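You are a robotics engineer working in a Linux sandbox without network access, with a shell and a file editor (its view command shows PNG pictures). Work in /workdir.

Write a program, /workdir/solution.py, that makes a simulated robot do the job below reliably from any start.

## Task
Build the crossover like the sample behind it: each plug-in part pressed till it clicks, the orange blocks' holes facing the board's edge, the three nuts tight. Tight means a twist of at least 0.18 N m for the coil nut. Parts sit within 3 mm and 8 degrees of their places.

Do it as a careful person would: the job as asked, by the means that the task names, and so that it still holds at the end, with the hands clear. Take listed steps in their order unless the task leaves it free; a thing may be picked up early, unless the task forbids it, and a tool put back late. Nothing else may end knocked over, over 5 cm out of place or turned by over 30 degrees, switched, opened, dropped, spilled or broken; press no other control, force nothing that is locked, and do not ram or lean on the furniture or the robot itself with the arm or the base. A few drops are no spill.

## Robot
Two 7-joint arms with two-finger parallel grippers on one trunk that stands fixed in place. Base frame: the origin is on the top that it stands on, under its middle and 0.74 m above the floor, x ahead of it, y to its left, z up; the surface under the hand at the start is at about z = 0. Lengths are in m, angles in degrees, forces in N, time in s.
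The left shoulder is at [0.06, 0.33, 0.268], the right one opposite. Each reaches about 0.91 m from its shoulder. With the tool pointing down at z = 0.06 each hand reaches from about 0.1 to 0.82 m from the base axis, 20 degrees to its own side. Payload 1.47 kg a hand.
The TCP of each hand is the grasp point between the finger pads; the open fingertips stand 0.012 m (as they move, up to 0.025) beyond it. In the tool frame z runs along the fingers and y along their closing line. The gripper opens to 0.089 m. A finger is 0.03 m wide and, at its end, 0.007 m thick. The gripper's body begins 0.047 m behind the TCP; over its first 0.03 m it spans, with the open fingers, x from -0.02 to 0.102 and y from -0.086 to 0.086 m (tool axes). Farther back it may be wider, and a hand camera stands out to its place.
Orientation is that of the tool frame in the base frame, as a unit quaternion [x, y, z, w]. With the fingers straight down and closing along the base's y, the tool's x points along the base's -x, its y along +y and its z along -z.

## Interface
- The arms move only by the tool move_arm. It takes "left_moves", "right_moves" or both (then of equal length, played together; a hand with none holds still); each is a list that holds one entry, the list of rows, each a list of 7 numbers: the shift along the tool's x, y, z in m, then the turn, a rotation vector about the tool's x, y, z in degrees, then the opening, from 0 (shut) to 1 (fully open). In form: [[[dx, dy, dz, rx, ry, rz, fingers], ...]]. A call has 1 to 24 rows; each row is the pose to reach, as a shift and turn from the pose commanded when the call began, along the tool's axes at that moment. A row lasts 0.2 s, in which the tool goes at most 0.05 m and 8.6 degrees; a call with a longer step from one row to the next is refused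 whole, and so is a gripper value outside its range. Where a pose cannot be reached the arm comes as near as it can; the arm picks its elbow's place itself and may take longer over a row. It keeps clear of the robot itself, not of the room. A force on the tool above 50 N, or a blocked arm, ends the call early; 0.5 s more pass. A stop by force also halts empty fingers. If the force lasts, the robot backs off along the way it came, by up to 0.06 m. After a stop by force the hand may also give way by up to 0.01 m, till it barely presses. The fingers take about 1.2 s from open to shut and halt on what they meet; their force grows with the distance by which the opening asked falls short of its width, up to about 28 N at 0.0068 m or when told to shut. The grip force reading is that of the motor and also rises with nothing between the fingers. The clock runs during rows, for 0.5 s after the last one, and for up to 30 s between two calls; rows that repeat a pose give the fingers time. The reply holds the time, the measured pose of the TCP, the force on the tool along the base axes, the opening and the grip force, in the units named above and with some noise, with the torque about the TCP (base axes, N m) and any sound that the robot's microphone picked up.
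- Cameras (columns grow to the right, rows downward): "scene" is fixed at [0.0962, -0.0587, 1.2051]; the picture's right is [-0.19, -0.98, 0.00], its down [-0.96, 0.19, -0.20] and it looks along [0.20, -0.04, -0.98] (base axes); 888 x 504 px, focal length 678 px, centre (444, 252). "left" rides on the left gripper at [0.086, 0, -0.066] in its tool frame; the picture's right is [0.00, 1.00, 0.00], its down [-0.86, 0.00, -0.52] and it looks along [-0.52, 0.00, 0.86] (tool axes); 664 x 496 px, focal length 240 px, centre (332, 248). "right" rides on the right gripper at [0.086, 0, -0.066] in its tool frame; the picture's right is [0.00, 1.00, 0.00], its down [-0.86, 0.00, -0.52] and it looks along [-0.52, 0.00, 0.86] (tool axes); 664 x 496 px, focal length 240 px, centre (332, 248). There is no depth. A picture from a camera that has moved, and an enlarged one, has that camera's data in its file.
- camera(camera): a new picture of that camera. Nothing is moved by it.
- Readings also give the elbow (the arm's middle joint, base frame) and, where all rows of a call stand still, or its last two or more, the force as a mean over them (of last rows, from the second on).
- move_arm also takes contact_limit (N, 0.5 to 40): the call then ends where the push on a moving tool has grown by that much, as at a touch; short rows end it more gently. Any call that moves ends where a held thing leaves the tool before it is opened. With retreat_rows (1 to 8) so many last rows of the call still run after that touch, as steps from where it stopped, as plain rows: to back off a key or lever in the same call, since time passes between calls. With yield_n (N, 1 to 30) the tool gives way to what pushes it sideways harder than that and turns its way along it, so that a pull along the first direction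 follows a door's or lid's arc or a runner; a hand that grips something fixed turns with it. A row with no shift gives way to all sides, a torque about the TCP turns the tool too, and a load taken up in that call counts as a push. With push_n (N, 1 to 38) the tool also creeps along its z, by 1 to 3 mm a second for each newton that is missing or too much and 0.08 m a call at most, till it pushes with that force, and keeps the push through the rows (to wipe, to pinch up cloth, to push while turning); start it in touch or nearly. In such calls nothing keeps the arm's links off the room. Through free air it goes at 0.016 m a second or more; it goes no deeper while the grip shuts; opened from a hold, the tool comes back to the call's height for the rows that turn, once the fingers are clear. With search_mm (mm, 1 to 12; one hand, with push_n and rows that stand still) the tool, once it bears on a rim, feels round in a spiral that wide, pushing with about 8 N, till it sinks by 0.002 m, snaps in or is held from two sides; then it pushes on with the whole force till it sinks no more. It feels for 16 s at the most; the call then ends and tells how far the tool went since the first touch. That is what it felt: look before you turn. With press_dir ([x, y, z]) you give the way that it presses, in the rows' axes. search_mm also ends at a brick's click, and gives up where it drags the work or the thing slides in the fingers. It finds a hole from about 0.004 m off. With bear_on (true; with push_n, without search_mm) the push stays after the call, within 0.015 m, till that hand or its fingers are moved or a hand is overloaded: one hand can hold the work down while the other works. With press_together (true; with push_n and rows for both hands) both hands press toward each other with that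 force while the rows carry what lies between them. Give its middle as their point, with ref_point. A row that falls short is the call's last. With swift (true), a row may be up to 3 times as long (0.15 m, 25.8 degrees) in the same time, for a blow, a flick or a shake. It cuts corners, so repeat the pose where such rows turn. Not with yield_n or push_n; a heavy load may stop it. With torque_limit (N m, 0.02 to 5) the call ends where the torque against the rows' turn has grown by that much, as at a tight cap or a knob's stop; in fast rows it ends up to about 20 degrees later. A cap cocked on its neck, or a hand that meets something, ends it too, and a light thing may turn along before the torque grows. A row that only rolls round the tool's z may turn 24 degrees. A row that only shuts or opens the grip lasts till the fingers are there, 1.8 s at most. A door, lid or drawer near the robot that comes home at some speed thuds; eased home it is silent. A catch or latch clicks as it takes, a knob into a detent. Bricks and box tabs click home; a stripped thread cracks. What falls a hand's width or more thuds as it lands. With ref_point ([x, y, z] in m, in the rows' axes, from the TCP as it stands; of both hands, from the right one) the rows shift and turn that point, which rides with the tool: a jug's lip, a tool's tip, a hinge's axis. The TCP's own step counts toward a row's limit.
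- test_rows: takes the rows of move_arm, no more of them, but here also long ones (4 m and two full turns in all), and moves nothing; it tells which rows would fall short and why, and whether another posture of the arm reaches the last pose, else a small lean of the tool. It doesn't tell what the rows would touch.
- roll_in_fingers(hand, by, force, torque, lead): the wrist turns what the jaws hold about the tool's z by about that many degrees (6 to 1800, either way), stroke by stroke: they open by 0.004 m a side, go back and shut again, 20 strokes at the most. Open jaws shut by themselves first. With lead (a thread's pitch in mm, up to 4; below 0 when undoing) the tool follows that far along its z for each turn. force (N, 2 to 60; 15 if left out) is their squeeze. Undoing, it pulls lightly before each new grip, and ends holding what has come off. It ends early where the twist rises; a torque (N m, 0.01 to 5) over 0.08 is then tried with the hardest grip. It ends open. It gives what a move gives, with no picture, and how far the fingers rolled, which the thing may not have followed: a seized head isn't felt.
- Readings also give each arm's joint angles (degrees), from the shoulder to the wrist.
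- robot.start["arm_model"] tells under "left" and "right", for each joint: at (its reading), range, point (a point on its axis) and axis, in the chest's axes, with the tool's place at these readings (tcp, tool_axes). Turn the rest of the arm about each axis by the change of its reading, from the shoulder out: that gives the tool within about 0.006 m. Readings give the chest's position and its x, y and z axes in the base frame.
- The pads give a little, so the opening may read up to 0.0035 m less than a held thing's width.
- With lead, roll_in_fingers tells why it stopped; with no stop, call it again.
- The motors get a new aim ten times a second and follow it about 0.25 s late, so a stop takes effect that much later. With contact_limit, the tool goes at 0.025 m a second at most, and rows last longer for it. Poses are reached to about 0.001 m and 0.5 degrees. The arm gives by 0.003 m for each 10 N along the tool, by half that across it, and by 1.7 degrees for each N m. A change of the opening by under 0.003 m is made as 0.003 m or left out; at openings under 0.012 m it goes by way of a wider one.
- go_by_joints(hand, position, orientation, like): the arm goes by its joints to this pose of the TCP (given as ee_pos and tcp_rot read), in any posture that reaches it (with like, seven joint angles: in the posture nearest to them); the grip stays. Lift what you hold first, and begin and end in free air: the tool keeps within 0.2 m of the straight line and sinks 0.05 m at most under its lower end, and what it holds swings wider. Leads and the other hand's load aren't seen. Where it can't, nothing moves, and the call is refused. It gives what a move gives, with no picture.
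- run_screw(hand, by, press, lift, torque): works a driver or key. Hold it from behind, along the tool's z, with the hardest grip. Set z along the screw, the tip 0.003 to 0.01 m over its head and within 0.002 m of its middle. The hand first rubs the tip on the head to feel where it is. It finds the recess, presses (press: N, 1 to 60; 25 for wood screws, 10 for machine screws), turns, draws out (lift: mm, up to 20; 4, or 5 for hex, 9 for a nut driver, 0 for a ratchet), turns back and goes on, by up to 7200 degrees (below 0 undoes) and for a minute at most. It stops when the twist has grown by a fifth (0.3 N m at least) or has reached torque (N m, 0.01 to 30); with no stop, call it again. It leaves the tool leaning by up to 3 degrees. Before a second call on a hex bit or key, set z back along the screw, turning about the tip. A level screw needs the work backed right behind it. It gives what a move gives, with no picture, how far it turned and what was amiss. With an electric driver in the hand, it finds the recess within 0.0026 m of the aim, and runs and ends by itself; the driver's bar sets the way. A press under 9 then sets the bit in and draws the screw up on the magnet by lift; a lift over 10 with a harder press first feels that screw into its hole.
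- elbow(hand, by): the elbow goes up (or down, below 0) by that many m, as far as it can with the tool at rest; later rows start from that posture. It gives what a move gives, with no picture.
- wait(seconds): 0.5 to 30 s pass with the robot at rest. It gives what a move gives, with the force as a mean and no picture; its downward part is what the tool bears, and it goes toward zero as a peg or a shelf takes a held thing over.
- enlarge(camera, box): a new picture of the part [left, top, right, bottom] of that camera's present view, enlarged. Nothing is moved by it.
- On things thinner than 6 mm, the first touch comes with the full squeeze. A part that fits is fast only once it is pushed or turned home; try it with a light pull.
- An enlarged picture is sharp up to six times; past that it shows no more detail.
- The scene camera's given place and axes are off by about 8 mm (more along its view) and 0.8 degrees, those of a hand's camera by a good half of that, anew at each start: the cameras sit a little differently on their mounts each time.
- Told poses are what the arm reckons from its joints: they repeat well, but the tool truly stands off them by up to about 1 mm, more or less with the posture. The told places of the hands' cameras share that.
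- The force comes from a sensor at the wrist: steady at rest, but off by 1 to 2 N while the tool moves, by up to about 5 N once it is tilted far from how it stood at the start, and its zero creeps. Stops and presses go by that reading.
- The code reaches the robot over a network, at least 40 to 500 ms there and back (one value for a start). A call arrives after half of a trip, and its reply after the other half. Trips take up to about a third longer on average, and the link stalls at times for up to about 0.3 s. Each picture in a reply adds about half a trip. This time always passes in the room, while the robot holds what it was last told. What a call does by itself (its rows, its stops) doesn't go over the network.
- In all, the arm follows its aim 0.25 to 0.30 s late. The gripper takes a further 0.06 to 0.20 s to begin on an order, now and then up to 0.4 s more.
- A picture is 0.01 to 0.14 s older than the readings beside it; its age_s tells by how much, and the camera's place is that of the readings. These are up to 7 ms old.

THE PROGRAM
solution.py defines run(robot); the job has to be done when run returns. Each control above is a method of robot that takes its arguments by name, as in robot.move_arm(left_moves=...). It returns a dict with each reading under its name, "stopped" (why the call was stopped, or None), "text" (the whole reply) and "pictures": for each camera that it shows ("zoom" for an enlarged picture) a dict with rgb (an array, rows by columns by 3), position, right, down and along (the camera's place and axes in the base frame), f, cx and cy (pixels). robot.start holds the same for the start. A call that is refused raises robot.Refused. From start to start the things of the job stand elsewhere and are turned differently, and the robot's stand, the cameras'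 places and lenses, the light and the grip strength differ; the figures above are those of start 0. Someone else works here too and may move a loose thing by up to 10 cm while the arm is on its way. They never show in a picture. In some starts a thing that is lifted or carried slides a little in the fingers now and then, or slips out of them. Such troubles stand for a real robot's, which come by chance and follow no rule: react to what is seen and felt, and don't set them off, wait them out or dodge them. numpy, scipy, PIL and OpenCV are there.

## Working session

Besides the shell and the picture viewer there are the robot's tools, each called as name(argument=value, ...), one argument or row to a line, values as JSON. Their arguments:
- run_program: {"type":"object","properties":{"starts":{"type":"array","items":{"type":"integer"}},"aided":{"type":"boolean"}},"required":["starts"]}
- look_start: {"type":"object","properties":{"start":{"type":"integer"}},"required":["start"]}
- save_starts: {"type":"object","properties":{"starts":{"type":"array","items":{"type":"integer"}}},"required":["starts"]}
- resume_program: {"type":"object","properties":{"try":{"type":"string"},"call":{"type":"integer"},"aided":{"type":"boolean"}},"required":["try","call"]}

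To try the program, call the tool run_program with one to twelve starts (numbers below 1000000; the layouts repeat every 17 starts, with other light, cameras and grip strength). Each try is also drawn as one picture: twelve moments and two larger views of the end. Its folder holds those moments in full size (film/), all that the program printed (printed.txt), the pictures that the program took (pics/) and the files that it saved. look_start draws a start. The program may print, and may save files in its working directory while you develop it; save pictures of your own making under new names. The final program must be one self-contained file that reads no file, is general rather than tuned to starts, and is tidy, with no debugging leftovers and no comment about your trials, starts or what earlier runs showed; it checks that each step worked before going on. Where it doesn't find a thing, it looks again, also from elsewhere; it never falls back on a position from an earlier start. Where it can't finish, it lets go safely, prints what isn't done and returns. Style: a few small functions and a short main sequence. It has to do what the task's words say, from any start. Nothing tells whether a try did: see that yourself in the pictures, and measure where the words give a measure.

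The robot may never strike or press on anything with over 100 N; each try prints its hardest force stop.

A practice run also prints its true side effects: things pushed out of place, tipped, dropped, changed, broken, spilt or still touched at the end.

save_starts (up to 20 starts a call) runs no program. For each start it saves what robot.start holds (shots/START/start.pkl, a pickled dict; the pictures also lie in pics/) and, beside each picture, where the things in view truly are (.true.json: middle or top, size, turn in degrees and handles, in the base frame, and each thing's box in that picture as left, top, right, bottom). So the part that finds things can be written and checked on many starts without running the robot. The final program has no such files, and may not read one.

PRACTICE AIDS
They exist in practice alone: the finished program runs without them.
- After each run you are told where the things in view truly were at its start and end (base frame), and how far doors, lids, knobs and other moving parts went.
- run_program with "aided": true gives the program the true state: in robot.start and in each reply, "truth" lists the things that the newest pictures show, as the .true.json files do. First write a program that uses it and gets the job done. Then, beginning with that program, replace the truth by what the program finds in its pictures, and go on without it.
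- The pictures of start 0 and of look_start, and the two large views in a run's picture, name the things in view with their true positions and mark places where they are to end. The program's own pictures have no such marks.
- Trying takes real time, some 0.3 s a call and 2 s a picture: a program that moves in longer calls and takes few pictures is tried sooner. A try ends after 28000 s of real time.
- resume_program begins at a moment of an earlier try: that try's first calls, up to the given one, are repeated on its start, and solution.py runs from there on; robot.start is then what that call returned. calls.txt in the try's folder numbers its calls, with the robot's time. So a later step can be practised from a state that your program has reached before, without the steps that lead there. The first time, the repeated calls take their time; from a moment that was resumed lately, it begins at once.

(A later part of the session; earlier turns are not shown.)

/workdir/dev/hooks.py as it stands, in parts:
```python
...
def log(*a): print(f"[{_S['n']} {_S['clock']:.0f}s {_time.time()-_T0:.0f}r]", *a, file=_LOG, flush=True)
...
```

```bash
cd /workdir; sed -n '3,32p' runs/026_start44/log.txt | grep -v likely | cut -c1-260; echo ...; grep -A26 '== fill large coil' runs/026_start44/log.txt | grep -v likely | tail -42 | cut -c1-260 | grep -A14 '^\[109[0-9]' | tail -14;  sed -n '92,119p' runs/026_start44/calls.txt | tr '\n' ';'
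```

```text
[72 124s 137r] survey 19 coi(316,355) coi(320,277) coi(423,303) lar(186,387) lev(187,-436) med(90,189) pow(380,-284) pow(419,361) pow(598,-572) red(425,-356) rou(246,-236) rou(574,-264) sma(491,459) ter(158,-162) ter(167,-145) ter(294,-341) ter(351,-160) ter(3
[72 124s 137r] == fill terminal block [-122.  -70.] try 0
[77 131s 148r] inspected [ 349.3 -159.1    8. ] x-58.3 top[-0.9 -0.5  0. ] flips 1 [('terminal ', array([-0.3,  0.1,  0. ]), -58.0, 90)]
[77 131s 149r] plan 0.6s right SHIFT tilt 0 w 24/40 to [ 380. -180.] q [ 13. -12.  19. 155.   7.  37.  -6.] [ 28.  -9.  -3. 151.  -1.  38. -51.]
[85 146s 159r] TROUBLE the fingers did not get the terminal block
[85 146s 159r] == fill terminal block [-70. -70.] try 0
[92 157s 172r] inspected [ 158.4 -159.2   11. ] x-98.3 top[0. 0. 1.] flips 0 [('terminal ', array([0.6, 0.2, 0. ]), -99.0, 0)]
[92 157s 173r] plan 0.2s left FIT tilt 0 w 16/32 to [386.5 -25.2] q [-73.  15.  -6. 120.   2.  44.  18.] [ -51.   12.    3.  124.   -1.   45. -144.]
[100 172s 194r]   held [ 0.6  0.6 22.8] d [ 0.6  0.6 -0. ] yaw 2.0 score 0.76 w 15.9 [('terminal ', array([1.3, 0.4, 0.1]), -98.0, 0)]
[101 174s 202r] TROUBLE the terminal block slipped out
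[102 174s 202r] SLIP go_by_joints [(array([325., -79., 104.]), 0.0)] stopped (left hand): the held thing left the tool; the commanded pose is now the measured one
[105 179s 208r] == fill terminal block [-18. -70.] try 0
[110 185s 218r] inspected [ 276.6 -174.1    8. ] x-61.9 top[-0.9 -0.5  0. ] flips 1 [('terminal ', array([ 0.4, -0.9,  0. ]), -63.0, 90)]
[110 185s 219r] plan 0.5s left SHIFT tilt 0 w 24/40 to [ 360. -180.] q [-64.  24.  -3. 108.   2.  47. -96.] [-61.  31.   1.  96.  -1.  52. -42.]
[117 198s 241r] TROUBLE the terminal block slipped out
[118 198s 241r] SLIP go_by_joints [(array([ 358., -182.,   94.]), 0.0)] stopped (left hand): the held thing left the tool; the commanded pose is now the measured one
[121 203s 248r] == fill power resistor [112.  10.] try 0
[126 209s 255r] inspected [ 379.3 -284.2    6. ] x-32.6 top[-0.5 -0.8 -0. ] flips 1 [('power res', array([ 0.7, -0.8, -0. ]), -33.0, 90)]
[126 209s 255r] plan 0.4s right FLIP tilt 60 w 48/64 to [ 360. -280.] q [  71.   44.  -98.  166.   96.  101. -156.] [ -1.   9.  12. 129.  -3.  72.   0.]
[152 252s 291r] == fill power resistor [112.  10.] try 0
[157 257s 297r] inspected [ 360.8 -280.9    9.5] x-77.7 top[0. 0. 1.] flips 0 [('power res', array([0.2, 0.9, 0.5]), -78.0, 0)]
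[157 257s 298r] plan 0.4s right FIT tilt 0 w 48/64 to [284.  145.1] q [  9. -19.  -0. 160.  -0.  39.  -3.] [ 66.  19.  -1. 114.   1.  47.  57.]
[165 269s 305r]   held [ 1.1  0.2 22.2] d [1.1 0.2 0. ] yaw -0.3 score 0.64 w 48.0 [('power res', array([-0.1,  1.1,  0.3]), -78.0, 0)]
[169 275s 311r]   seat [283.8 145.2  19.2] x-82.7 top[0. 0. 1.] score 0.71
[171 276s 313r]   held [ 1.1 -0.  22. ] d [ 0.  -0.3 -0.2] yaw 0.3 score 0.48 w 48.0 [('power res', array([ 0.1,  1. , -0.3]), -82.0, 0)]
...
[1100 1757s 1349r]   held [ 2.6  1.2 14.8] d [-0.1  1.2 -0.2] yaw 0.8 score 0.55 w 57.2 [('large coi', array([-1.3,  1.9, -0.3]), 10.0, 1)]
[1103 1760s 1352r]   seat [266.2 -72.8  25.5] x-142.7 top[0. 0. 1.] score 0.58
[1105 1762s 1354r]    . move_arm right 8 [266.2 -67.8  82.2] F [0.8, -0.3, -3.4] w56.8 j7 -7 ['stopped in row 3 (right hand): touch']
[1106 1783s 1383r]    . move_arm right SEARCH [266.3 -70.6  46.9] F [1.9, 2.6, -3.5] w56.8 j7 -3 ['the right tool went since the first touch: [-0.0002, -0.001, -0.0054]']
[1107 1784s 1384r]    . move_arm right 8 [266.4 -70.7  44.6] F [1.7, 1.1, -3.1] w56.8 j7 -4 ['stopped in row 2 (right hand): touch']
[1107 1784s 1384r]   entered [ 0.1 -0.   4.1]
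[1109 1787s 1386r]   FITTED large coil False
[1109 1787s 1386r] == fill small coil [78. 55.] try 1
[1122 1804s 1400r] inspected [492.3 458.6  11. ] x55.9 top[0. 0. 1.] flips 0 [('small coi', array([0.7, 0.4, 0. ]), -164.0, 0)]
[1122 1804s 1400r] plan 0.8s left FIT tilt 0 w 38/54 to [243.4 105.7] q [ 14.   8.   2. 131.  -0.  41.  81.] [-49. -24.  -2. 163.  -1.  41.  93.]
[1130 1816s 1408r]   held [ 0.9  0.2 17.9] d [ 0.9  0.2 -0. ] yaw 18.7 score 0.79 w 38.0 [('small coi', array([ 0.5,  0.7, -0. ]), -164.0, 0)]
[1134 1821s 1412r]   seat [241.5 106.   20.9] x-22.1 top[0. 0. 1.] score 0.77
[1136 1823s 1414r]   held [ 0.9  0.2 17.8] d [ 0.  -0.  -0.1] yaw 2.8 score 0.61 w 38.0 [('small coi', array([ 1.5, -0.1, -0.9]), 105.0, 0)]
[1139 1826s 1417r]   seat [241.5 106.4  20.5] x-22.1 top[0. 0. 1.] score 0.78
92 157.2 s enlarge;93 162.7 s move_arm;94 164.5 s go_by_joints;95 165.6 s wait;96 165.8 s enlarge;97 169.2 s move_arm;98 170.8 s move_arm;99 172.0 s wait;100 172.1 s enlarge;101 173.6 s move_arm;102 176.5 s go_by_joints;103 178.2 s go_by_joints;104 179.3 s wait;105 179.5 s camera;106 181.8 s go_by_joints;107 183.0 s wait;108 183.2 s camera;109 184.9 s wait;110 185.1 s enlarge;111 189.1 s move_arm;112 190.7 s go_by_joints;113 191.8 s wait;114 192.0 s enlarge;115 195.4 s move_arm;116 197.0 s move_arm;117 198.3 s move_arm;118 200.4 s go_by_joints;119 202.2 s go_by_joints;
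```

View /workdir/runs/026_start44/film.png

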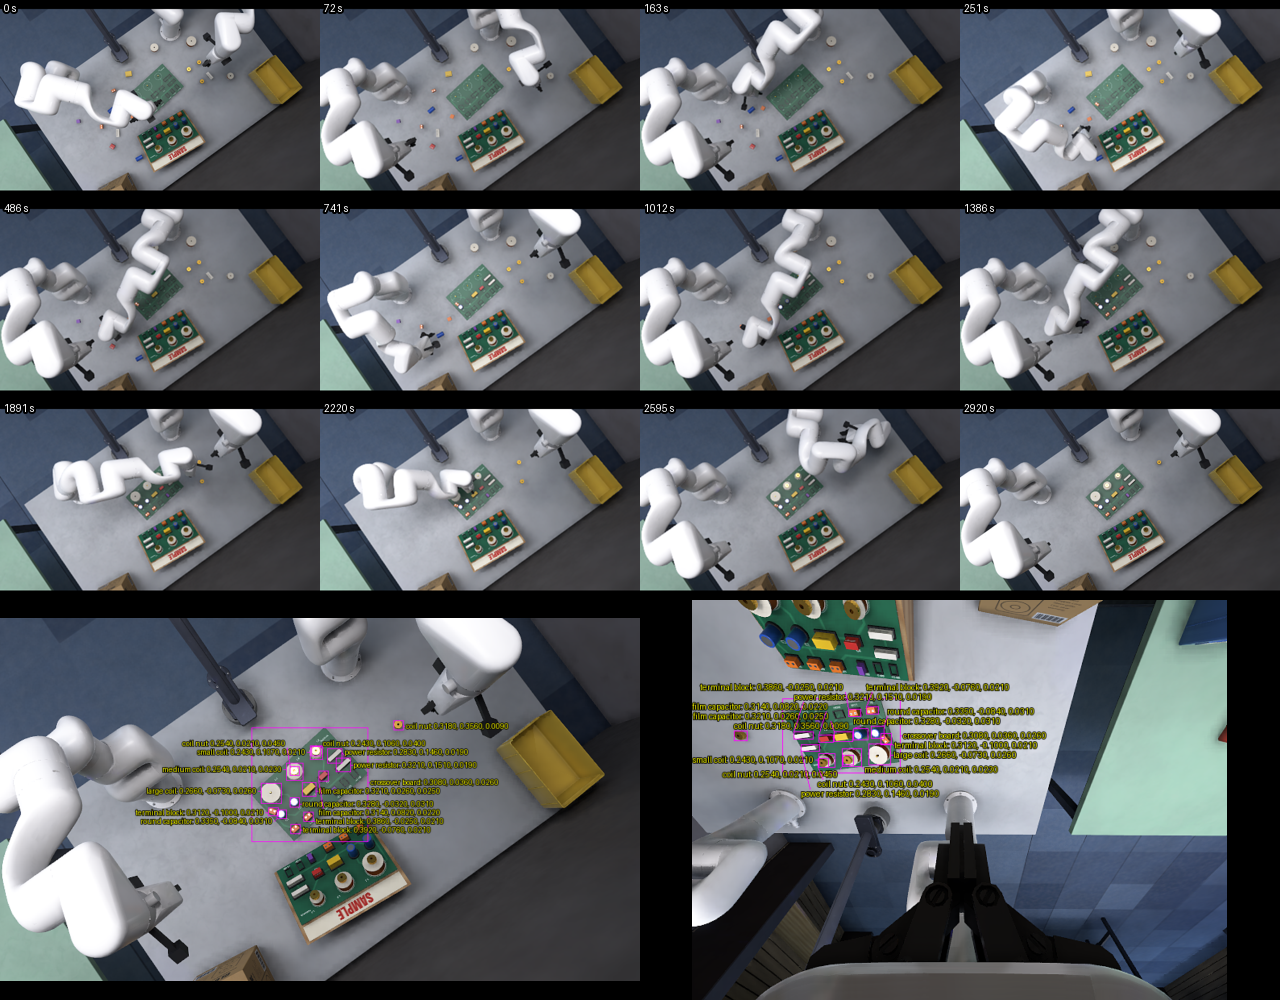

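```bash
cd /workdir; awk -F'[][ ]' '$2>=812 && $2<=925' runs/026_start42/log.txt | grep -v 'likely\|  held\|  seat' | cut -c1-215 | head -40; echo;  awk -F'[][ ]' '$2>=540 && $2<=566' runs/026_start38/log.txt | grep -v 'likely\|  held\|  seat' | cut -c1-215
```

```text
[819 1336s 1081r]    . move_arm right 8 [ 333.7 -132.7   38.4] F [-0.2, 0.3, 1.0] w38.1 j7 134 ['stopped in row 8 (right hand): touch']
[819 1336s 1081r]   entered [0.6 0.4 0.1]
[821 1339s 1083r]   FITTED small coil True
[821 1339s 1083r] == fill power resistor [112.  10.] try 3
[826 1343s 1087r] inspected [ 440.  -119.4    6. ] x152.4 top[-0.5 -0.9 -0. ] flips 1 [('power res', array([-0. , -0.6, -0. ]), -27.0, 90)]
[826 1343s 1087r] plan 0.4s right FLIP tilt 60 w 48/64 to [ 440. -120.] q [ -85.   80.   65.  149. -120.    9.   15.] [ 49.  15.  -6. 123. -30.  60. -45.]
[835 1362s 1096r]    . go_by_joints right  [417.2  92.8 390.8] F [-1.3, 1.3, 2.0] w63.9 j7 -8 ['DEVIATES [ -29.   73.   77.  111. -106.  -41.  -11.] [ 43. -38. -61.  -1.  38. -46.   3.]']
[835 1362s 1096r] TROUBLE the arm did not get to where it was sent
[835 1362s 1096r] == fill power resistor [112.  10.] try 4
[847 1376s 1106r] inspected [ 440.  -119.9    6. ] x152.6 top[-0.5 -0.9 -0. ] flips 1 [('power res', array([ 0. , -0.1, -0. ]), -27.0, 90)]
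[847 1376s 1107r] plan 0.7s right SHIFT tilt 0 w 48/64 to [ 440. -120.] q [ 23.   6.   6. 135.  -1.  39. -33.] [ 23.   6.   6. 135.  -1.  39. -33.]
[858 1397s 1118r] == fill power resistor [112.  10.] try 4
[863 1402s 1122r] inspected [ 440.3 -118.4    6. ] x152.2 top[-0.5 -0.9 -0. ] flips 1 [('power res', array([-0.3,  0.4, -0. ]), -28.0, 90)]
[863 1402s 1122r] plan 0.2s right FLIP tilt 60 w 48/64 to [ 440. -120.] q [ -86.   83.   65.  150. -119.   12.   12.] [ 34.  15.  10. 122. -33.  62. -42.]
[881 1432s 1138r] TROUBLE found no free way for the arm
[885 1440s 1143r] == fill power resistor [112.  10.] try 5
[885 1440s 1145r] TROUBLE found no free way for the arm
[885 1440s 1146r] TROUBLE found no free way for the arm
[885 1440s 1148r] TROUBLE found no free way for the arm
[894 1456s 1156r] inspected [ 439.6 -116.1    6. ] x151.5 top[-0.5 -0.9 -0. ] flips 1 [('power res', array([ 0.4,  0.1, -0. ]), -28.0, 90)]
[894 1456s 1157r] plan 0.4s right FLIP tilt 60 w 48/64 to [ 440. -120.] q [ -85.   82.   66.  149. -124.   11.   18.] [ 36.  16.   8. 122. -33.  62. -42.]
[906 1476s 1168r] TROUBLE found no free way for the arm
[910 1484s 1173r] == fill coil nut [-102.   55.] try 0
[910 1484s 1175r] TROUBLE found no free way for the arm
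[910 1484s 1177r] TROUBLE found no free way for the arm
[910 1484s 1178r] TROUBLE found no free way for the arm
[922 1504s 1191r] inspected [434.7  -6.5   8.5] x0.6 top[0. 0. 1.] flips 0 [('coil nut', array([ 0.3, -0.5,  0.5]), 69.0, 0)]
[922 1504s 1191r] plan 0.5s right FIT tilt 0 w 26/42 to [342.2  46.7] q [ -0.  20.  43. 121. -19.  46. -96.] [  8.  10.  46. 125.  -9.  49. -57.]

[545 961s 796r]    . move_arm right 8 [ 202.9 -103.9   48. ] F [0.5, -0.9, 0.4] w24.1 j7 35 ['stopped in row 4 (right hand): touch']
[546 965s 799r]    . move_arm right SEARCH [ 202.4 -103.7   42.9] F [0.9, 0.0, 0.9] w24.1 j7 35 ['the right tool went since the first touch: [-0.0006, 0.0002, -0.0051]', 'heard: snap', 'stopped in row 3 (right hand)
[547 966s 801r]    . move_arm right 8 [ 202.4 -103.6   42.9] F [0.8, -0.6, 0.7] w24.1 j7 35 ['stopped in row 2 (right hand): touch']
[547 966s 801r]   entered [-0.   0.1 -0. ]
[549 969s 803r]   FITTED terminal block True
[549 969s 803r] == fill power resistor [112. -28.] try 0
[554 977s 809r] inspected [ 141.5 -389.4    6. ] x-77.9 top[-1.  -0.2 -0. ] flips 1 [('power res', array([ 0.5,  0.4, -0. ]), -78.0, 90)]
[554 977s 810r] plan 0.3s right SHIFT tilt 60 w 19/35 to [ 360. -380.] q [  23.  -26.  -93.  155.   -7.   83. -153.] [ 67.  30. -51. 129. -17.  78. 144.]
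[556 981s 812r] REFUSED go_by_joints it found no way there; nothing moved {'position': [0.14, -0.4, 0.09], 'like': [23.5, -25.95, -93.24, 154.8, -6.52, 83.39, -153.0]}
[556 981s 812r] REFUSED go_by_joints it found no way there; nothing moved {'position': [0.15, -0.4, 0.09], 'like': [23.6, -29.24, -85.18, 155.92, -11.32, 83.12, -153.22]}
[557 983s 813r] REFUSED go_by_joints it found no way there; nothing moved {'position': [0.14, -0.4, 0.09], 'like': [23.5, -25.95, -93.24, 154.8, -6.52, 83.39, -153.0]}
[558 984s 814r] REFUSED go_by_joints it found no way there; nothing moved {'position': [0.14, -0.4, 0.09], 'like': [23.5, -25.95, -93.24, 154.8, -6.52, 83.39, -153.0]}
[559 986s 814r] REFUSED go_by_joints it found no way there; nothing moved {'position': [0.14, -0.4, 0.09], 'like': [23.5, -25.95, -93.24, 154.8, -6.52, 83.39, -153.0]}
[559 986s 814r] TROUBLE the arm refused every way
[560 987s 815r] == fill red film capacitor [ 45. -12.] try 0
[565 993s 820r] inspected [ 319.6 -587.5    7. ] x-169.2 top[-0.2  1.  -0. ] flips 1 [('film capa', array([ 0.4,  0.5, -0. ]), -169.0, 90)]
[565 993s 820r] plan 0.4s right SHIFT tilt 0 w 27/43 to [ 360. -380.] q [ -14.   -7.  -31.  149.   -6.   37. -141.] [ -11.  -19.    2.  161.    1.   38. -111.]
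```

```bash
cd /workdir; grep -B12 'does not go into' runs/026_start37/log.txt | cut -c1-330; grep -B13 'does not go into' runs/026_start48/log.txt | cut -c1-330
```

```text
[313 480s 502r]   likely [11.8  9.8  7.9  6.3]
[313 480s 502r] inspected [ 143.8 -176.5   11. ] x-92.7 top[0. 0. 1.] flips 0 [('terminal ', array([-0.8, -0.5,  0. ]), -93.0, 0)]
[313 480s 503r] plan 0.5s left FIT tilt 25 w 24/40 to [182.9 140.3] q [-67.  24.  -5. 108. -25.  61. -54.] [-37. -24.  -3. 160. -21.  64. -33.]
[323 499s 515r]   held [ 7.5  0.1 26.4] d [ 1.1  0.1 -0.5] yaw -0.8 score 0.77 w 24.0 [('terminal ', array([-3.8,  0.5, -0.2]), -93.0, 0)]
[327 503s 520r]   seat [185.3 139.8  20.2] x-83.8 top[0. 0. 1.] score 0.65
[329 504s 522r]   held [ 7.5  0.7 26.4] d [-0.   0.6 -0. ] yaw 6.7 score 0.64 w 24.0 [('terminal ', array([-3.8,  1.4,  0.1]), -84.0, 1)]
[332 508s 526r]   seat [185.9 139.7  20. ] x-84.0 top[0. 0. 1.] score 0.64
[334 511s 528r]    . move_arm left 8 [189.2 141.3  55.4] F [-0.3, 0.3, 1.1] w24.0 j7 25 ['stopped in row 4 (left hand): touch']
[335 518s 536r]    . move_arm left SEARCH [189.9 140.   54.4] F [-0.7, 0.3, 1.8] w24.0 j7 27 ['the left tool went since the first touch: [0.0007, -0.0011, -0.0009]', 'stopped in row 3 (left hand): it sank and bears again, or is held from two sides; the commanded pose is now the measured one']
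[336 520s 537r]    . move_arm left 8 [190.1 140.   54.5] F [-0.5, 0.4, 1.2] w24.0 j7 26 ['stopped in row 3 (left hand): touch']
[337 524s 541r]    . move_arm left SEARCH [189.8 139.5  54.6] F [-0.6, 0.5, 1.2] w24.0 j7 27 ['the left tool went since the first touch: [-0.0004, -0.0005, 0.0001]', 'stopped in row 3 (left hand): it sank and bears again, or is held from two sides; the commanded pose is now the measured one']
[338 526s 542r]    . move_arm left 8 [189.9 139.6  54.6] F [-0.6, 0.3, 0.9] w24.0 j7 27 ['stopped in row 3 (left hand): touch']
[339 526s 543r] TROUBLE the terminal block does not go into its place
[657 1201s 952r] == fill level link [ 42. -68.] try 2
[662 1207s 956r]   likely [9.4]
[662 1207s 956r] inspected [ 360.5 -300.5   10.5] x-128.9 top[0. 0. 1.] flips 0 []
[662 1207s 956r] plan 0.1s left FIT tilt 0 w 13/29 to [179.3 -94.2] q [ -67.   57.    5.   53.   -4.   71. -114.] [-75.   5.   0. 133.  -0.  42. -75.]
[670 1220s 963r]   held [-0.2 -0.4 23.2] d [-0.2 -0.4  0. ] yaw -0.3 score 0.71 w 13.3 []
[674 1226s 968r]   seat [179.1 -93.5  19.8] x-179.2 top[0. 0. 1.] score 0.81
[676 1228s 970r]   held [-0.2 -0.6 23.5] d [-0.  -0.2  0.2] yaw -1.4 score 0.66 w 13.3 []
[679 1233s 974r]   seat [179.5 -93.2  19.8] x-179.3 top[0. 0. 1.] score 0.67
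[681 1236s 976r]    . move_arm left 8 [179.2 -93.6  50.7] F [-0.2, 1.1, -0.3] w12.7 j7 77 ['stopped in row 5 (left hand): touch']
[682 1248s 987r]    . move_arm left SEARCH [186.8 -99.8  50.4] F [2.0, 2.6, 6.0] w12.7 j7 77 ['the left tool went since the first touch: [0.0075, -0.0057, -0.0003]']
[683 1250s 989r]    . move_arm left 8 [186.4 -99.3  50.4] F [1.0, 0.7, 1.6] w12.7 j7 77 ['stopped in row 4 (left hand): touch']
[684 1267s 1006r]    . move_arm left SEARCH [ 193.1 -100.    49.7] F [1.1, 4.3, 7.4] w12.7 j7 76 ['the left tool went since the first touch: [0.0066, -0.0007, -0.0007]']
[685 1269s 1007r]    . move_arm left 8 [ 192.9 -100.2   49.7] F [0.9, 2.1, 3.5] w12.7 j7 76 ['stopped in row 4 (left hand): touch']
[686 1270s 1008r] TROUBLE the level link does not go into its place
```

```bash
cd /workdir; ls runs/026_start37/o03[12]*; python dev/tile.py view/a.png 3 0.6 runs/026_start37/o031[5-9]*hover* runs/026_start37/o0320*hover* runs/026_start37/o032[39]*held* 2>&1 | tail -1; cat dev/tile.py | head -12
grep -h '  held' runs/026*/log.txt | python -c "
import sys,re,numpy as np
E=[]
for l in sys.stdin:
    m=re.search(r'held \[([^\]]*)\].*\[\(.(\w+).*?array\(\[([^\]]*)\]',l)
    if m: E.append((m.group(2),abs(float(m.group(1).split()[0]))>4,np.linalg.norm(np.array(m.group(3).split(','),float)[:2])))
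for k in sorted({e[:2] for e in E}): x=[e[2] for e in E if e[:2]==k];print(k,len(x),np.round(np.percentile(x,[50,90,100]),1))"
```

```text
runs/026_start37/o0319_hover.jpg
runs/026_start37/o0323_held.jpg
runs/026_start37/o0327_board.jpg
runs/026_start37/o0329_held.jpg
AttributeError: 'NoneType' object has no attribute 'shape'
import sys,cv2,numpy as np
# usage: tile.py out cols scale files...
out,cols,scale=sys.argv[1],int(sys.argv[2]),float(sys.argv[3])
ims=[]
for f in sys.argv[4:]:
    a=cv2.imread(f); a=cv2.resize(a,(int(664*scale),int(496*scale)) if a.shape[1]!=888 else (int(664*scale),int(664*scale*504/888)),interpolation=cv2.INTER_AREA)
    b=np.zeros((int(496*scale),int(664*scale),3),np.uint8); b[:a.shape[0],:a.shape[1]]=a
    cv2.putText(b,f.split('/')[-1][:-4],(3,14),0,0.45,(0,255,255),1); ims.append(b)
while len(ims)%cols: ims.append(ims[0]*0)
cv2.imwrite(out,np.vstack([np.hstack(ims[i:i+cols]) for i in range(0,len(ims),cols)]))
('coil', False) 70 [1.1 1.9 3. ]
('film', False) 46 [1.4 2.3 2.7]
('large', False) 22 [1.4 2.3 2.4]
('large', True) 2 [1.2 1.6 1.7]
('level', False) 8 [1.4 2.  2.1]
('level', True) 2 [2.2 2.8 3. ]
('medium', False) 22 [1.2 2.7 3.6]
('medium', True) 2 [3.7 4.3 4.5]
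('power', False) 46 [1.2 2.2 2.6]
('round', False) 48 [1.5 2.6 3.8]
('small', False) 19 [1.2 2.2 3.3]
('small', True) 6 [1.9 3.3 3.4]
('terminal', False) 71 [1.2 2.2 2.9]
('terminal', True) 2 [3.9 4.  4. ]
```

```bash
cd /workdir; python dev/tile.py view/a.png 3 0.7 runs/026_start37/o0319_hover.jpg runs/026_start37/o032[39]*held*; grep -h ' FIT tilt' runs/026*/log.txt | awk '{print $8,$9}' | sort | uniq -c; grep -h 'plan ' runs/026*/log.txt | python -c "
import sys,re,numpy as np
for l in sys.stdin:
    m=re.findall(r'\[([^\]]*)\]',l)
    if len(m)<4: continue
    q=[np.array(x.split(),float) for x in m[2:4]];t=[.5*abs(x[2])+.4*abs(x[4]) for x in q]
    if max(t)>60 or min(q[0][5],q[1][5])<15: print(l.split()[5:9],*[x.astype(int) for x in q],np.round(t))"
```

```text
    193 tilt 0
     14 tilt 25
['right', 'FIT', 'tilt', '0'] [ 23 -54 -71 155 -58  65 129] [ -47  -32   69  150 -140  -51   -9] [59. 90.]
['right', 'SHIFT', 'tilt', '40'] [ 47  92 -97 158  46 108 105] [ 60  86 -94 117  49 111 114] [67. 67.]
['right', 'FLIP', 'tilt', '60'] [ 24  42 -38 102   5 102 156] [ 87  73 -93 138  46  78 -90] [21. 65.]
['right', 'FIT', 'tilt', '0'] [  86   69 -105  152   67   78 -114] [ 97 -27 -54 155 149 -47 -21] [79. 87.]
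['right', 'FLIP', 'tilt', '60'] [  23  -27  -80  165   55   41 -144] [-15   8   2 129  -5  73  -6] [62.  3.]
['right', 'FIT', 'tilt', '0'] [-13 -18  -3 158  -2  39  15] [ -72  -33   74  147 -138  -52  -30] [ 2. 92.]
['left', 'FLIP', 'tilt', '60'] [-50  82 -54  48 120  25 -72] [-55  62 -27  60  41  36 153] [75. 30.]
['left', 'SHIFT', 'tilt', '60'] [ -43   27  -31  123  143   36 -144] [ -46   29  -25  120  102   58 -138] [73. 53.]
['right', 'FLIP', 'tilt', '60'] [-17 -25  82 163 -50  47 144] [ 41  -5  -1 147 -29  59 -36] [61. 12.]
['left', 'SHIFT', 'tilt', '40'] [ 51 100 -94 163  49 103  90] [ 77  70 -81 150  81  29   9] [67. 73.]
['right', 'FIT', 'tilt', '0'] [ 34 -15 -40 153 -15  40 -81] [ -33  -28   65  150 -145  -48    6] [26. 90.]
['left', 'FLIP', 'tilt', '60'] [ -76   30   22  116 -141   32  144] [ -52   37   -3   97  -24   18 -141] [67. 11.]
['right', 'FIT', 'tilt', '0'] [ 24 -23 -36 160 -20  41 -51] [103 -27 -60 153 147 -47  72] [26. 89.]
['left', 'SHIFT', 'tilt', '30'] [  58   61 -116  165   40   93  -33] [ 17  -8  19 150  35  58  39] [74. 24.]
['left', 'FIT', 'tilt', '0'] [ 50 -19   5 160   2  39 -12] [119 -41 -74 148 131 -57  -9] [ 3. 89.]
['left', 'FIT', 'tilt', '0'] [-99 -31  36 164  26  44 108] [ -43  -28   55  155 -148  -47  -15] [28. 87.]
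['left', 'FIT', 'tilt', '0'] [ -63  -12  -10  153   -3   39 -147] [ -49  -28   47  158 -152  -46   63] [ 6. 84.]
['left', 'FIT', 'tilt', '0'] [-48  -3   4 144   0  39  -6] [ -77  -29   70  148 -143  -49  -36] [ 2. 92.]
['left', 'FIT', 'tilt', '25'] [-26  83 104 150 -55 107  51] [-42   2  20 135   3  68   6] [74. 11.]
['left', 'FLIP', 'tilt', '60'] [ -62   19   76  152 -101   72  150] [-45  22   1 112  27  65  42] [78. 11.]
['left', 'FLIP', 'tilt', '60'] [ -21   62  -77  126  113  110 -138] [-57  49  -4  66  -3  95 -12] [84.  3.]
['left', 'FIT', 'tilt', '25'] [-36 100 108 163 -54 120  57] [-43  11   7 124  -4  71  -3] [76.  5.]
['right', 'FLIP', 'tilt', '60'] [ -86   81   65  149 -119   10   12] [ 33  15  11 122 -34  62 -42] [80. 19.]
['right', 'FIT', 'tilt', '0'] [  78   91 -110  162   71   97  -87] [ 63 -14   0 154   0  41  66] [83.  0.]
['right', 'FLIP', 'tilt', '60'] [ -85   80   65  149 -120    9   15] [ 49  15  -6 123 -30  60 -45] [80. 15.]
['right', 'FLIP', 'tilt', '60'] [ -86   83   65  150 -119   12   12] [ 34  15  10 122 -33  62 -42] [80. 18.]
['right', 'FLIP', 'tilt', '60'] [ -85   82   66  149 -124   11   18] [ 36  16   8 122 -33  62 -42] [83. 17.]
['right', 'FLIP', 'tilt', '60'] [ -87   83   65  150 -117   12    9] [ 49  15  -5 123 -30  60 -45] [79. 14.]
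['right', 'FLIP', 'tilt', '60'] [ -86   82   65  149 -118   10   12] [ 33  15  11 122 -34  62 -42] [80. 19.]
['right', 'FLIP', 'tilt', '60'] [  39  -36  -85  162   70   24 -147] [-10   8   4 131   4  71   6] [70.  4.]
['right', 'FIT', 'tilt', '0'] [ -1 -20  -1 161  -1  39  12] [ -69  -45   74  149 -128  -60  -33] [ 1. 88.]
['right', 'FLIP', 'tilt', '60'] [  46  -18  -90  158   49   55 -147] [  2  -3  14 144 -25  61 -33] [65. 17.]
['right', 'FLIP', 'tilt', '60'] [  71   44  -98  166   96  101 -156] [ -1   9  12 129  -3  72   0] [87.  7.]
['left', 'FLIP', 'tilt', '60'] [-103   25   34  128 -147   35  147] [-73  44   0  79  36  56  81] [76. 14.]
['left', 'FIT', 'tilt', '25'] [  28   93 -107  161   53  112  -60] [  58   25 -102  148    0   40  -84] [75. 51.]
['right', 'FIT', 'tilt', '0'] [-46 -19  -3 160  -2  39  60] [ -49  -23   42  156 -158  -44 -105] [ 2. 84.]
['right', 'FLIP', 'tilt', '60'] [ 43  86 -84 129  35 105 108] [  63   85  -95  143   54   80 -105] [56. 69.]
['right', 'FIT', 'tilt', '25'] [ 32  57 -94 133  48  92 -33] [ 103  -50  -80  152  146  -67 -111] [66. 98.]
['right', 'FIT', 'tilt', '0'] [ 32 -33 -64 154 -40  49 -81] [ -48  -48   74  149 -126  -62   87] [48. 87.]
['right', 'FIT', 'tilt', '0'] [-67   3  35 138  -3  40 114] [ -30  -28   58  153 -148  -47  -78] [19. 88.]
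['right', 'FIT', 'tilt', '0'] [ -64  -19    2  160    1   39 -102] [  -4  -23   28  159 -164  -43  111] [ 1. 80.]
['right', 'FLIP', 'tilt', '60'] [-84 -34  83 163 -70  27 147] [-39  17   7 118  -1  75   3] [70.  4.]
['right', 'FIT', 'tilt', '0'] [-30  -9  -3 151  -1  39  93] [ -54  -28   58  153 -147  -47   78] [ 2. 88.]
['right', 'FLIP', 'tilt', '60'] [ 96  36 -98 164 -76  24 150] [-32  16   0 119   0  76   0] [79.  0.]
['right', 'FIT', 'tilt', '0'] [-29  -9  -3 151  -1  38 -33] [ -60  -34   73  148 -137  -52   -9] [ 2. 91.]
['left', 'SHIFT', 'tilt', '20'] [-12  62 -89 120  58  94 156] [-53   4   2 144 -14  12  21] [68.  7.]
['right', 'FIT', 'tilt', '0'] [ 38   2   6 138   0  40  15] [ 55 -27 -55 154 149 -46  36] [ 3. 87.]
['right', 'FIT', 'tilt', '0'] [-45 -19   1 160   1  39 -84] [ 40 -31 -40 161 153 -47 -57] [ 1. 81.]
['right', 'FIT', 'tilt', '0'] [ 27  20   3 115  -1  45   0] [ 88 -37 -74 148 134 -54   0] [ 2. 91.]
['right', 'FIT', 'tilt', '0'] [39 38 -2 86  1 56 15] [ 80 -30 -69 145 145 -52 -12] [ 1. 92.]
['left', 'FLIP', 'tilt', '60'] [ -74   84   90  149  -63  142 -153] [-56  37  -4  88  30  73  48] [70. 14.]
['left', 'FLIP', 'tilt', '60'] [ -52    8  -16  147 -109   46  153] [ -67   34    2  103  -28   14 -144] [52. 12.]
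['right', 'FLIP', 'tilt', '60'] [ 42  73 -88 150  51 127 144] [  7   4 -12 136  15  69  18] [64. 12.]
['right', 'FLIP', 'tilt', '60'] [  38  -55  -95  150  -37  106 -144] [ 18   4 -25 137  18  67  21] [62. 20.]
['right', 'SHIFT', 'tilt', '0'] [ 35 -60 -75 155 -63  69 -51] [ 76 -57 -73 156 -61  67  -9] [63. 61.]
['right', 'FLIP', 'tilt', '60'] [  63   63  -95  165   98  122 -159] [ 66   1 -46 140 -19  65 -27] [87. 31.]
['right', 'FLIP', 'tilt', '60'] [  38  -55  -95  150  -37  106 -144] [ 18   4 -26 137  18  67  21] [62. 20.]
```

View /workdir/view/a.png

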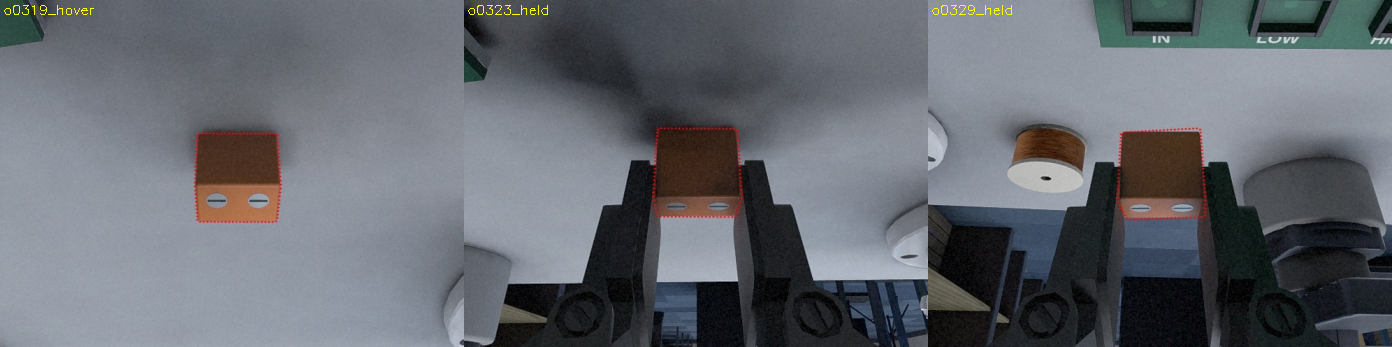

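```bash
cd /workdir; grep -B4 -m1 'tightened' runs/026_start36/log.txt | cut -c1-330; python - <<'EOF'
import glob,re
for f in sorted(glob.glob('/workdir/runs/026*/log.txt')):
    o=[];t=0;n=0;z=[]
    for l in open(f):
        if 'entered' in l: e=float(l.split('entered')[1].strip(' []\n').split()[-1])
        if 'roll_in' in l and '] F' in l:
            t+=int(l.split()[6]);n+=1;z.append(float(re.search(r'\[([^\]]*)\] F',l).group(1).split()[-1]))
        if 'tightened' in l: o.append(f'e{e} n{n} t{t} z{z[0]:.0f}>{z[-1]:.1f}');t=n=0;z=[]
    print(f[-10:-8],*o,sep=' | ')
EOF
```

```text
[898 1446s 1297r]    . roll_in_fingers right 150 [352.6 -98.2  71.1] F [0.1, 0.0, 0.4] w38.4 j7 155 ['fingers rolled: 150.0', 'strokes: 2']
[900 1456s 1312r]    . roll_in_fingers right 150 [352.9 -97.6  70.6] F [0.1, 0.0, 0.5] w38.4 j7 155 ['fingers rolled: 150.0', 'strokes: 2']
[902 1467s 1329r]    . roll_in_fingers right 150 [352.6 -98.4  70.7] F [0.1, 0.2, 0.2] w38.4 j7 155 ['fingers rolled: 150.0', 'strokes: 2']
[904 1484s 1349r]    . roll_in_fingers right 150 [353.4 -98.3  69.9] F [0.2, 0.2, 0.2] w38.4 j7 84 ['fingers rolled: 62.0', 'strokes: 3', 'stopped: the twist at the wrist rose to the torque asked for']
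[904 1484s 1349r]   tightened True
36 | e3.5 n15 t2250 z75>69.9 | e6.3 n15 t2250 z72>66.7 | e5.1 n15 t2250 z65>60.2
37 | e5.8 n15 t2250 z77>72.5 | e6.4 n15 t2250 z73>66.0 | e6.5 n15 t2250 z68>63.4
38 | e6.0 n15 t2250 z78>73.0 | e5.0 n15 t2250 z73>72.0 | e4.8 n15 t2250 z67>66.8
39 | e6.2 n15 t2250 z78>73.2 | e5.7 n15 t2250 z73>68.2 | e6.2 n15 t2250 z68>63.0
40 | e4.2 n16 t2400 z76>75.2 | e6.4 n15 t2250 z73>68.2 | e6.1 n15 t2250 z68>64.6
41 | e6.5 n15 t2250 z73>70.3 | e4.9 n17 t2270 z68>63.7 | e6.8 n15 t2250 z78>73.2
42 | e6.9 n15 t2250 z77>72.0 | e6.1 n15 t2250 z72>66.3 | e5.4 n15 t2250 z68>66.6
43 | e4.2 n15 t2250 z77>72.8 | e5.9 n15 t2250 z72>69.6 | e4.9 n15 t2250 z66>62.3
44 | e5.2 n15 t2250 z72>67.8 | e5.3 n15 t2250 z68>63.2
45 | e5.1 n15 t2250 z77>73.4 | e6.9 n15 t2250 z74>69.9 | e6.1 n16 t2400 z67>62.6
46 | e5.4 n16 t2400 z76>72.5 | e6.0 n15 t2250 z72>69.2 | e6.5 n15 t2250 z71>65.7
48 | e6.1 n15 t2250 z78>72.4 | e6.4 n15 t2250 z72>67.5 | e7.1 n15 t2250 z68>61.9
```

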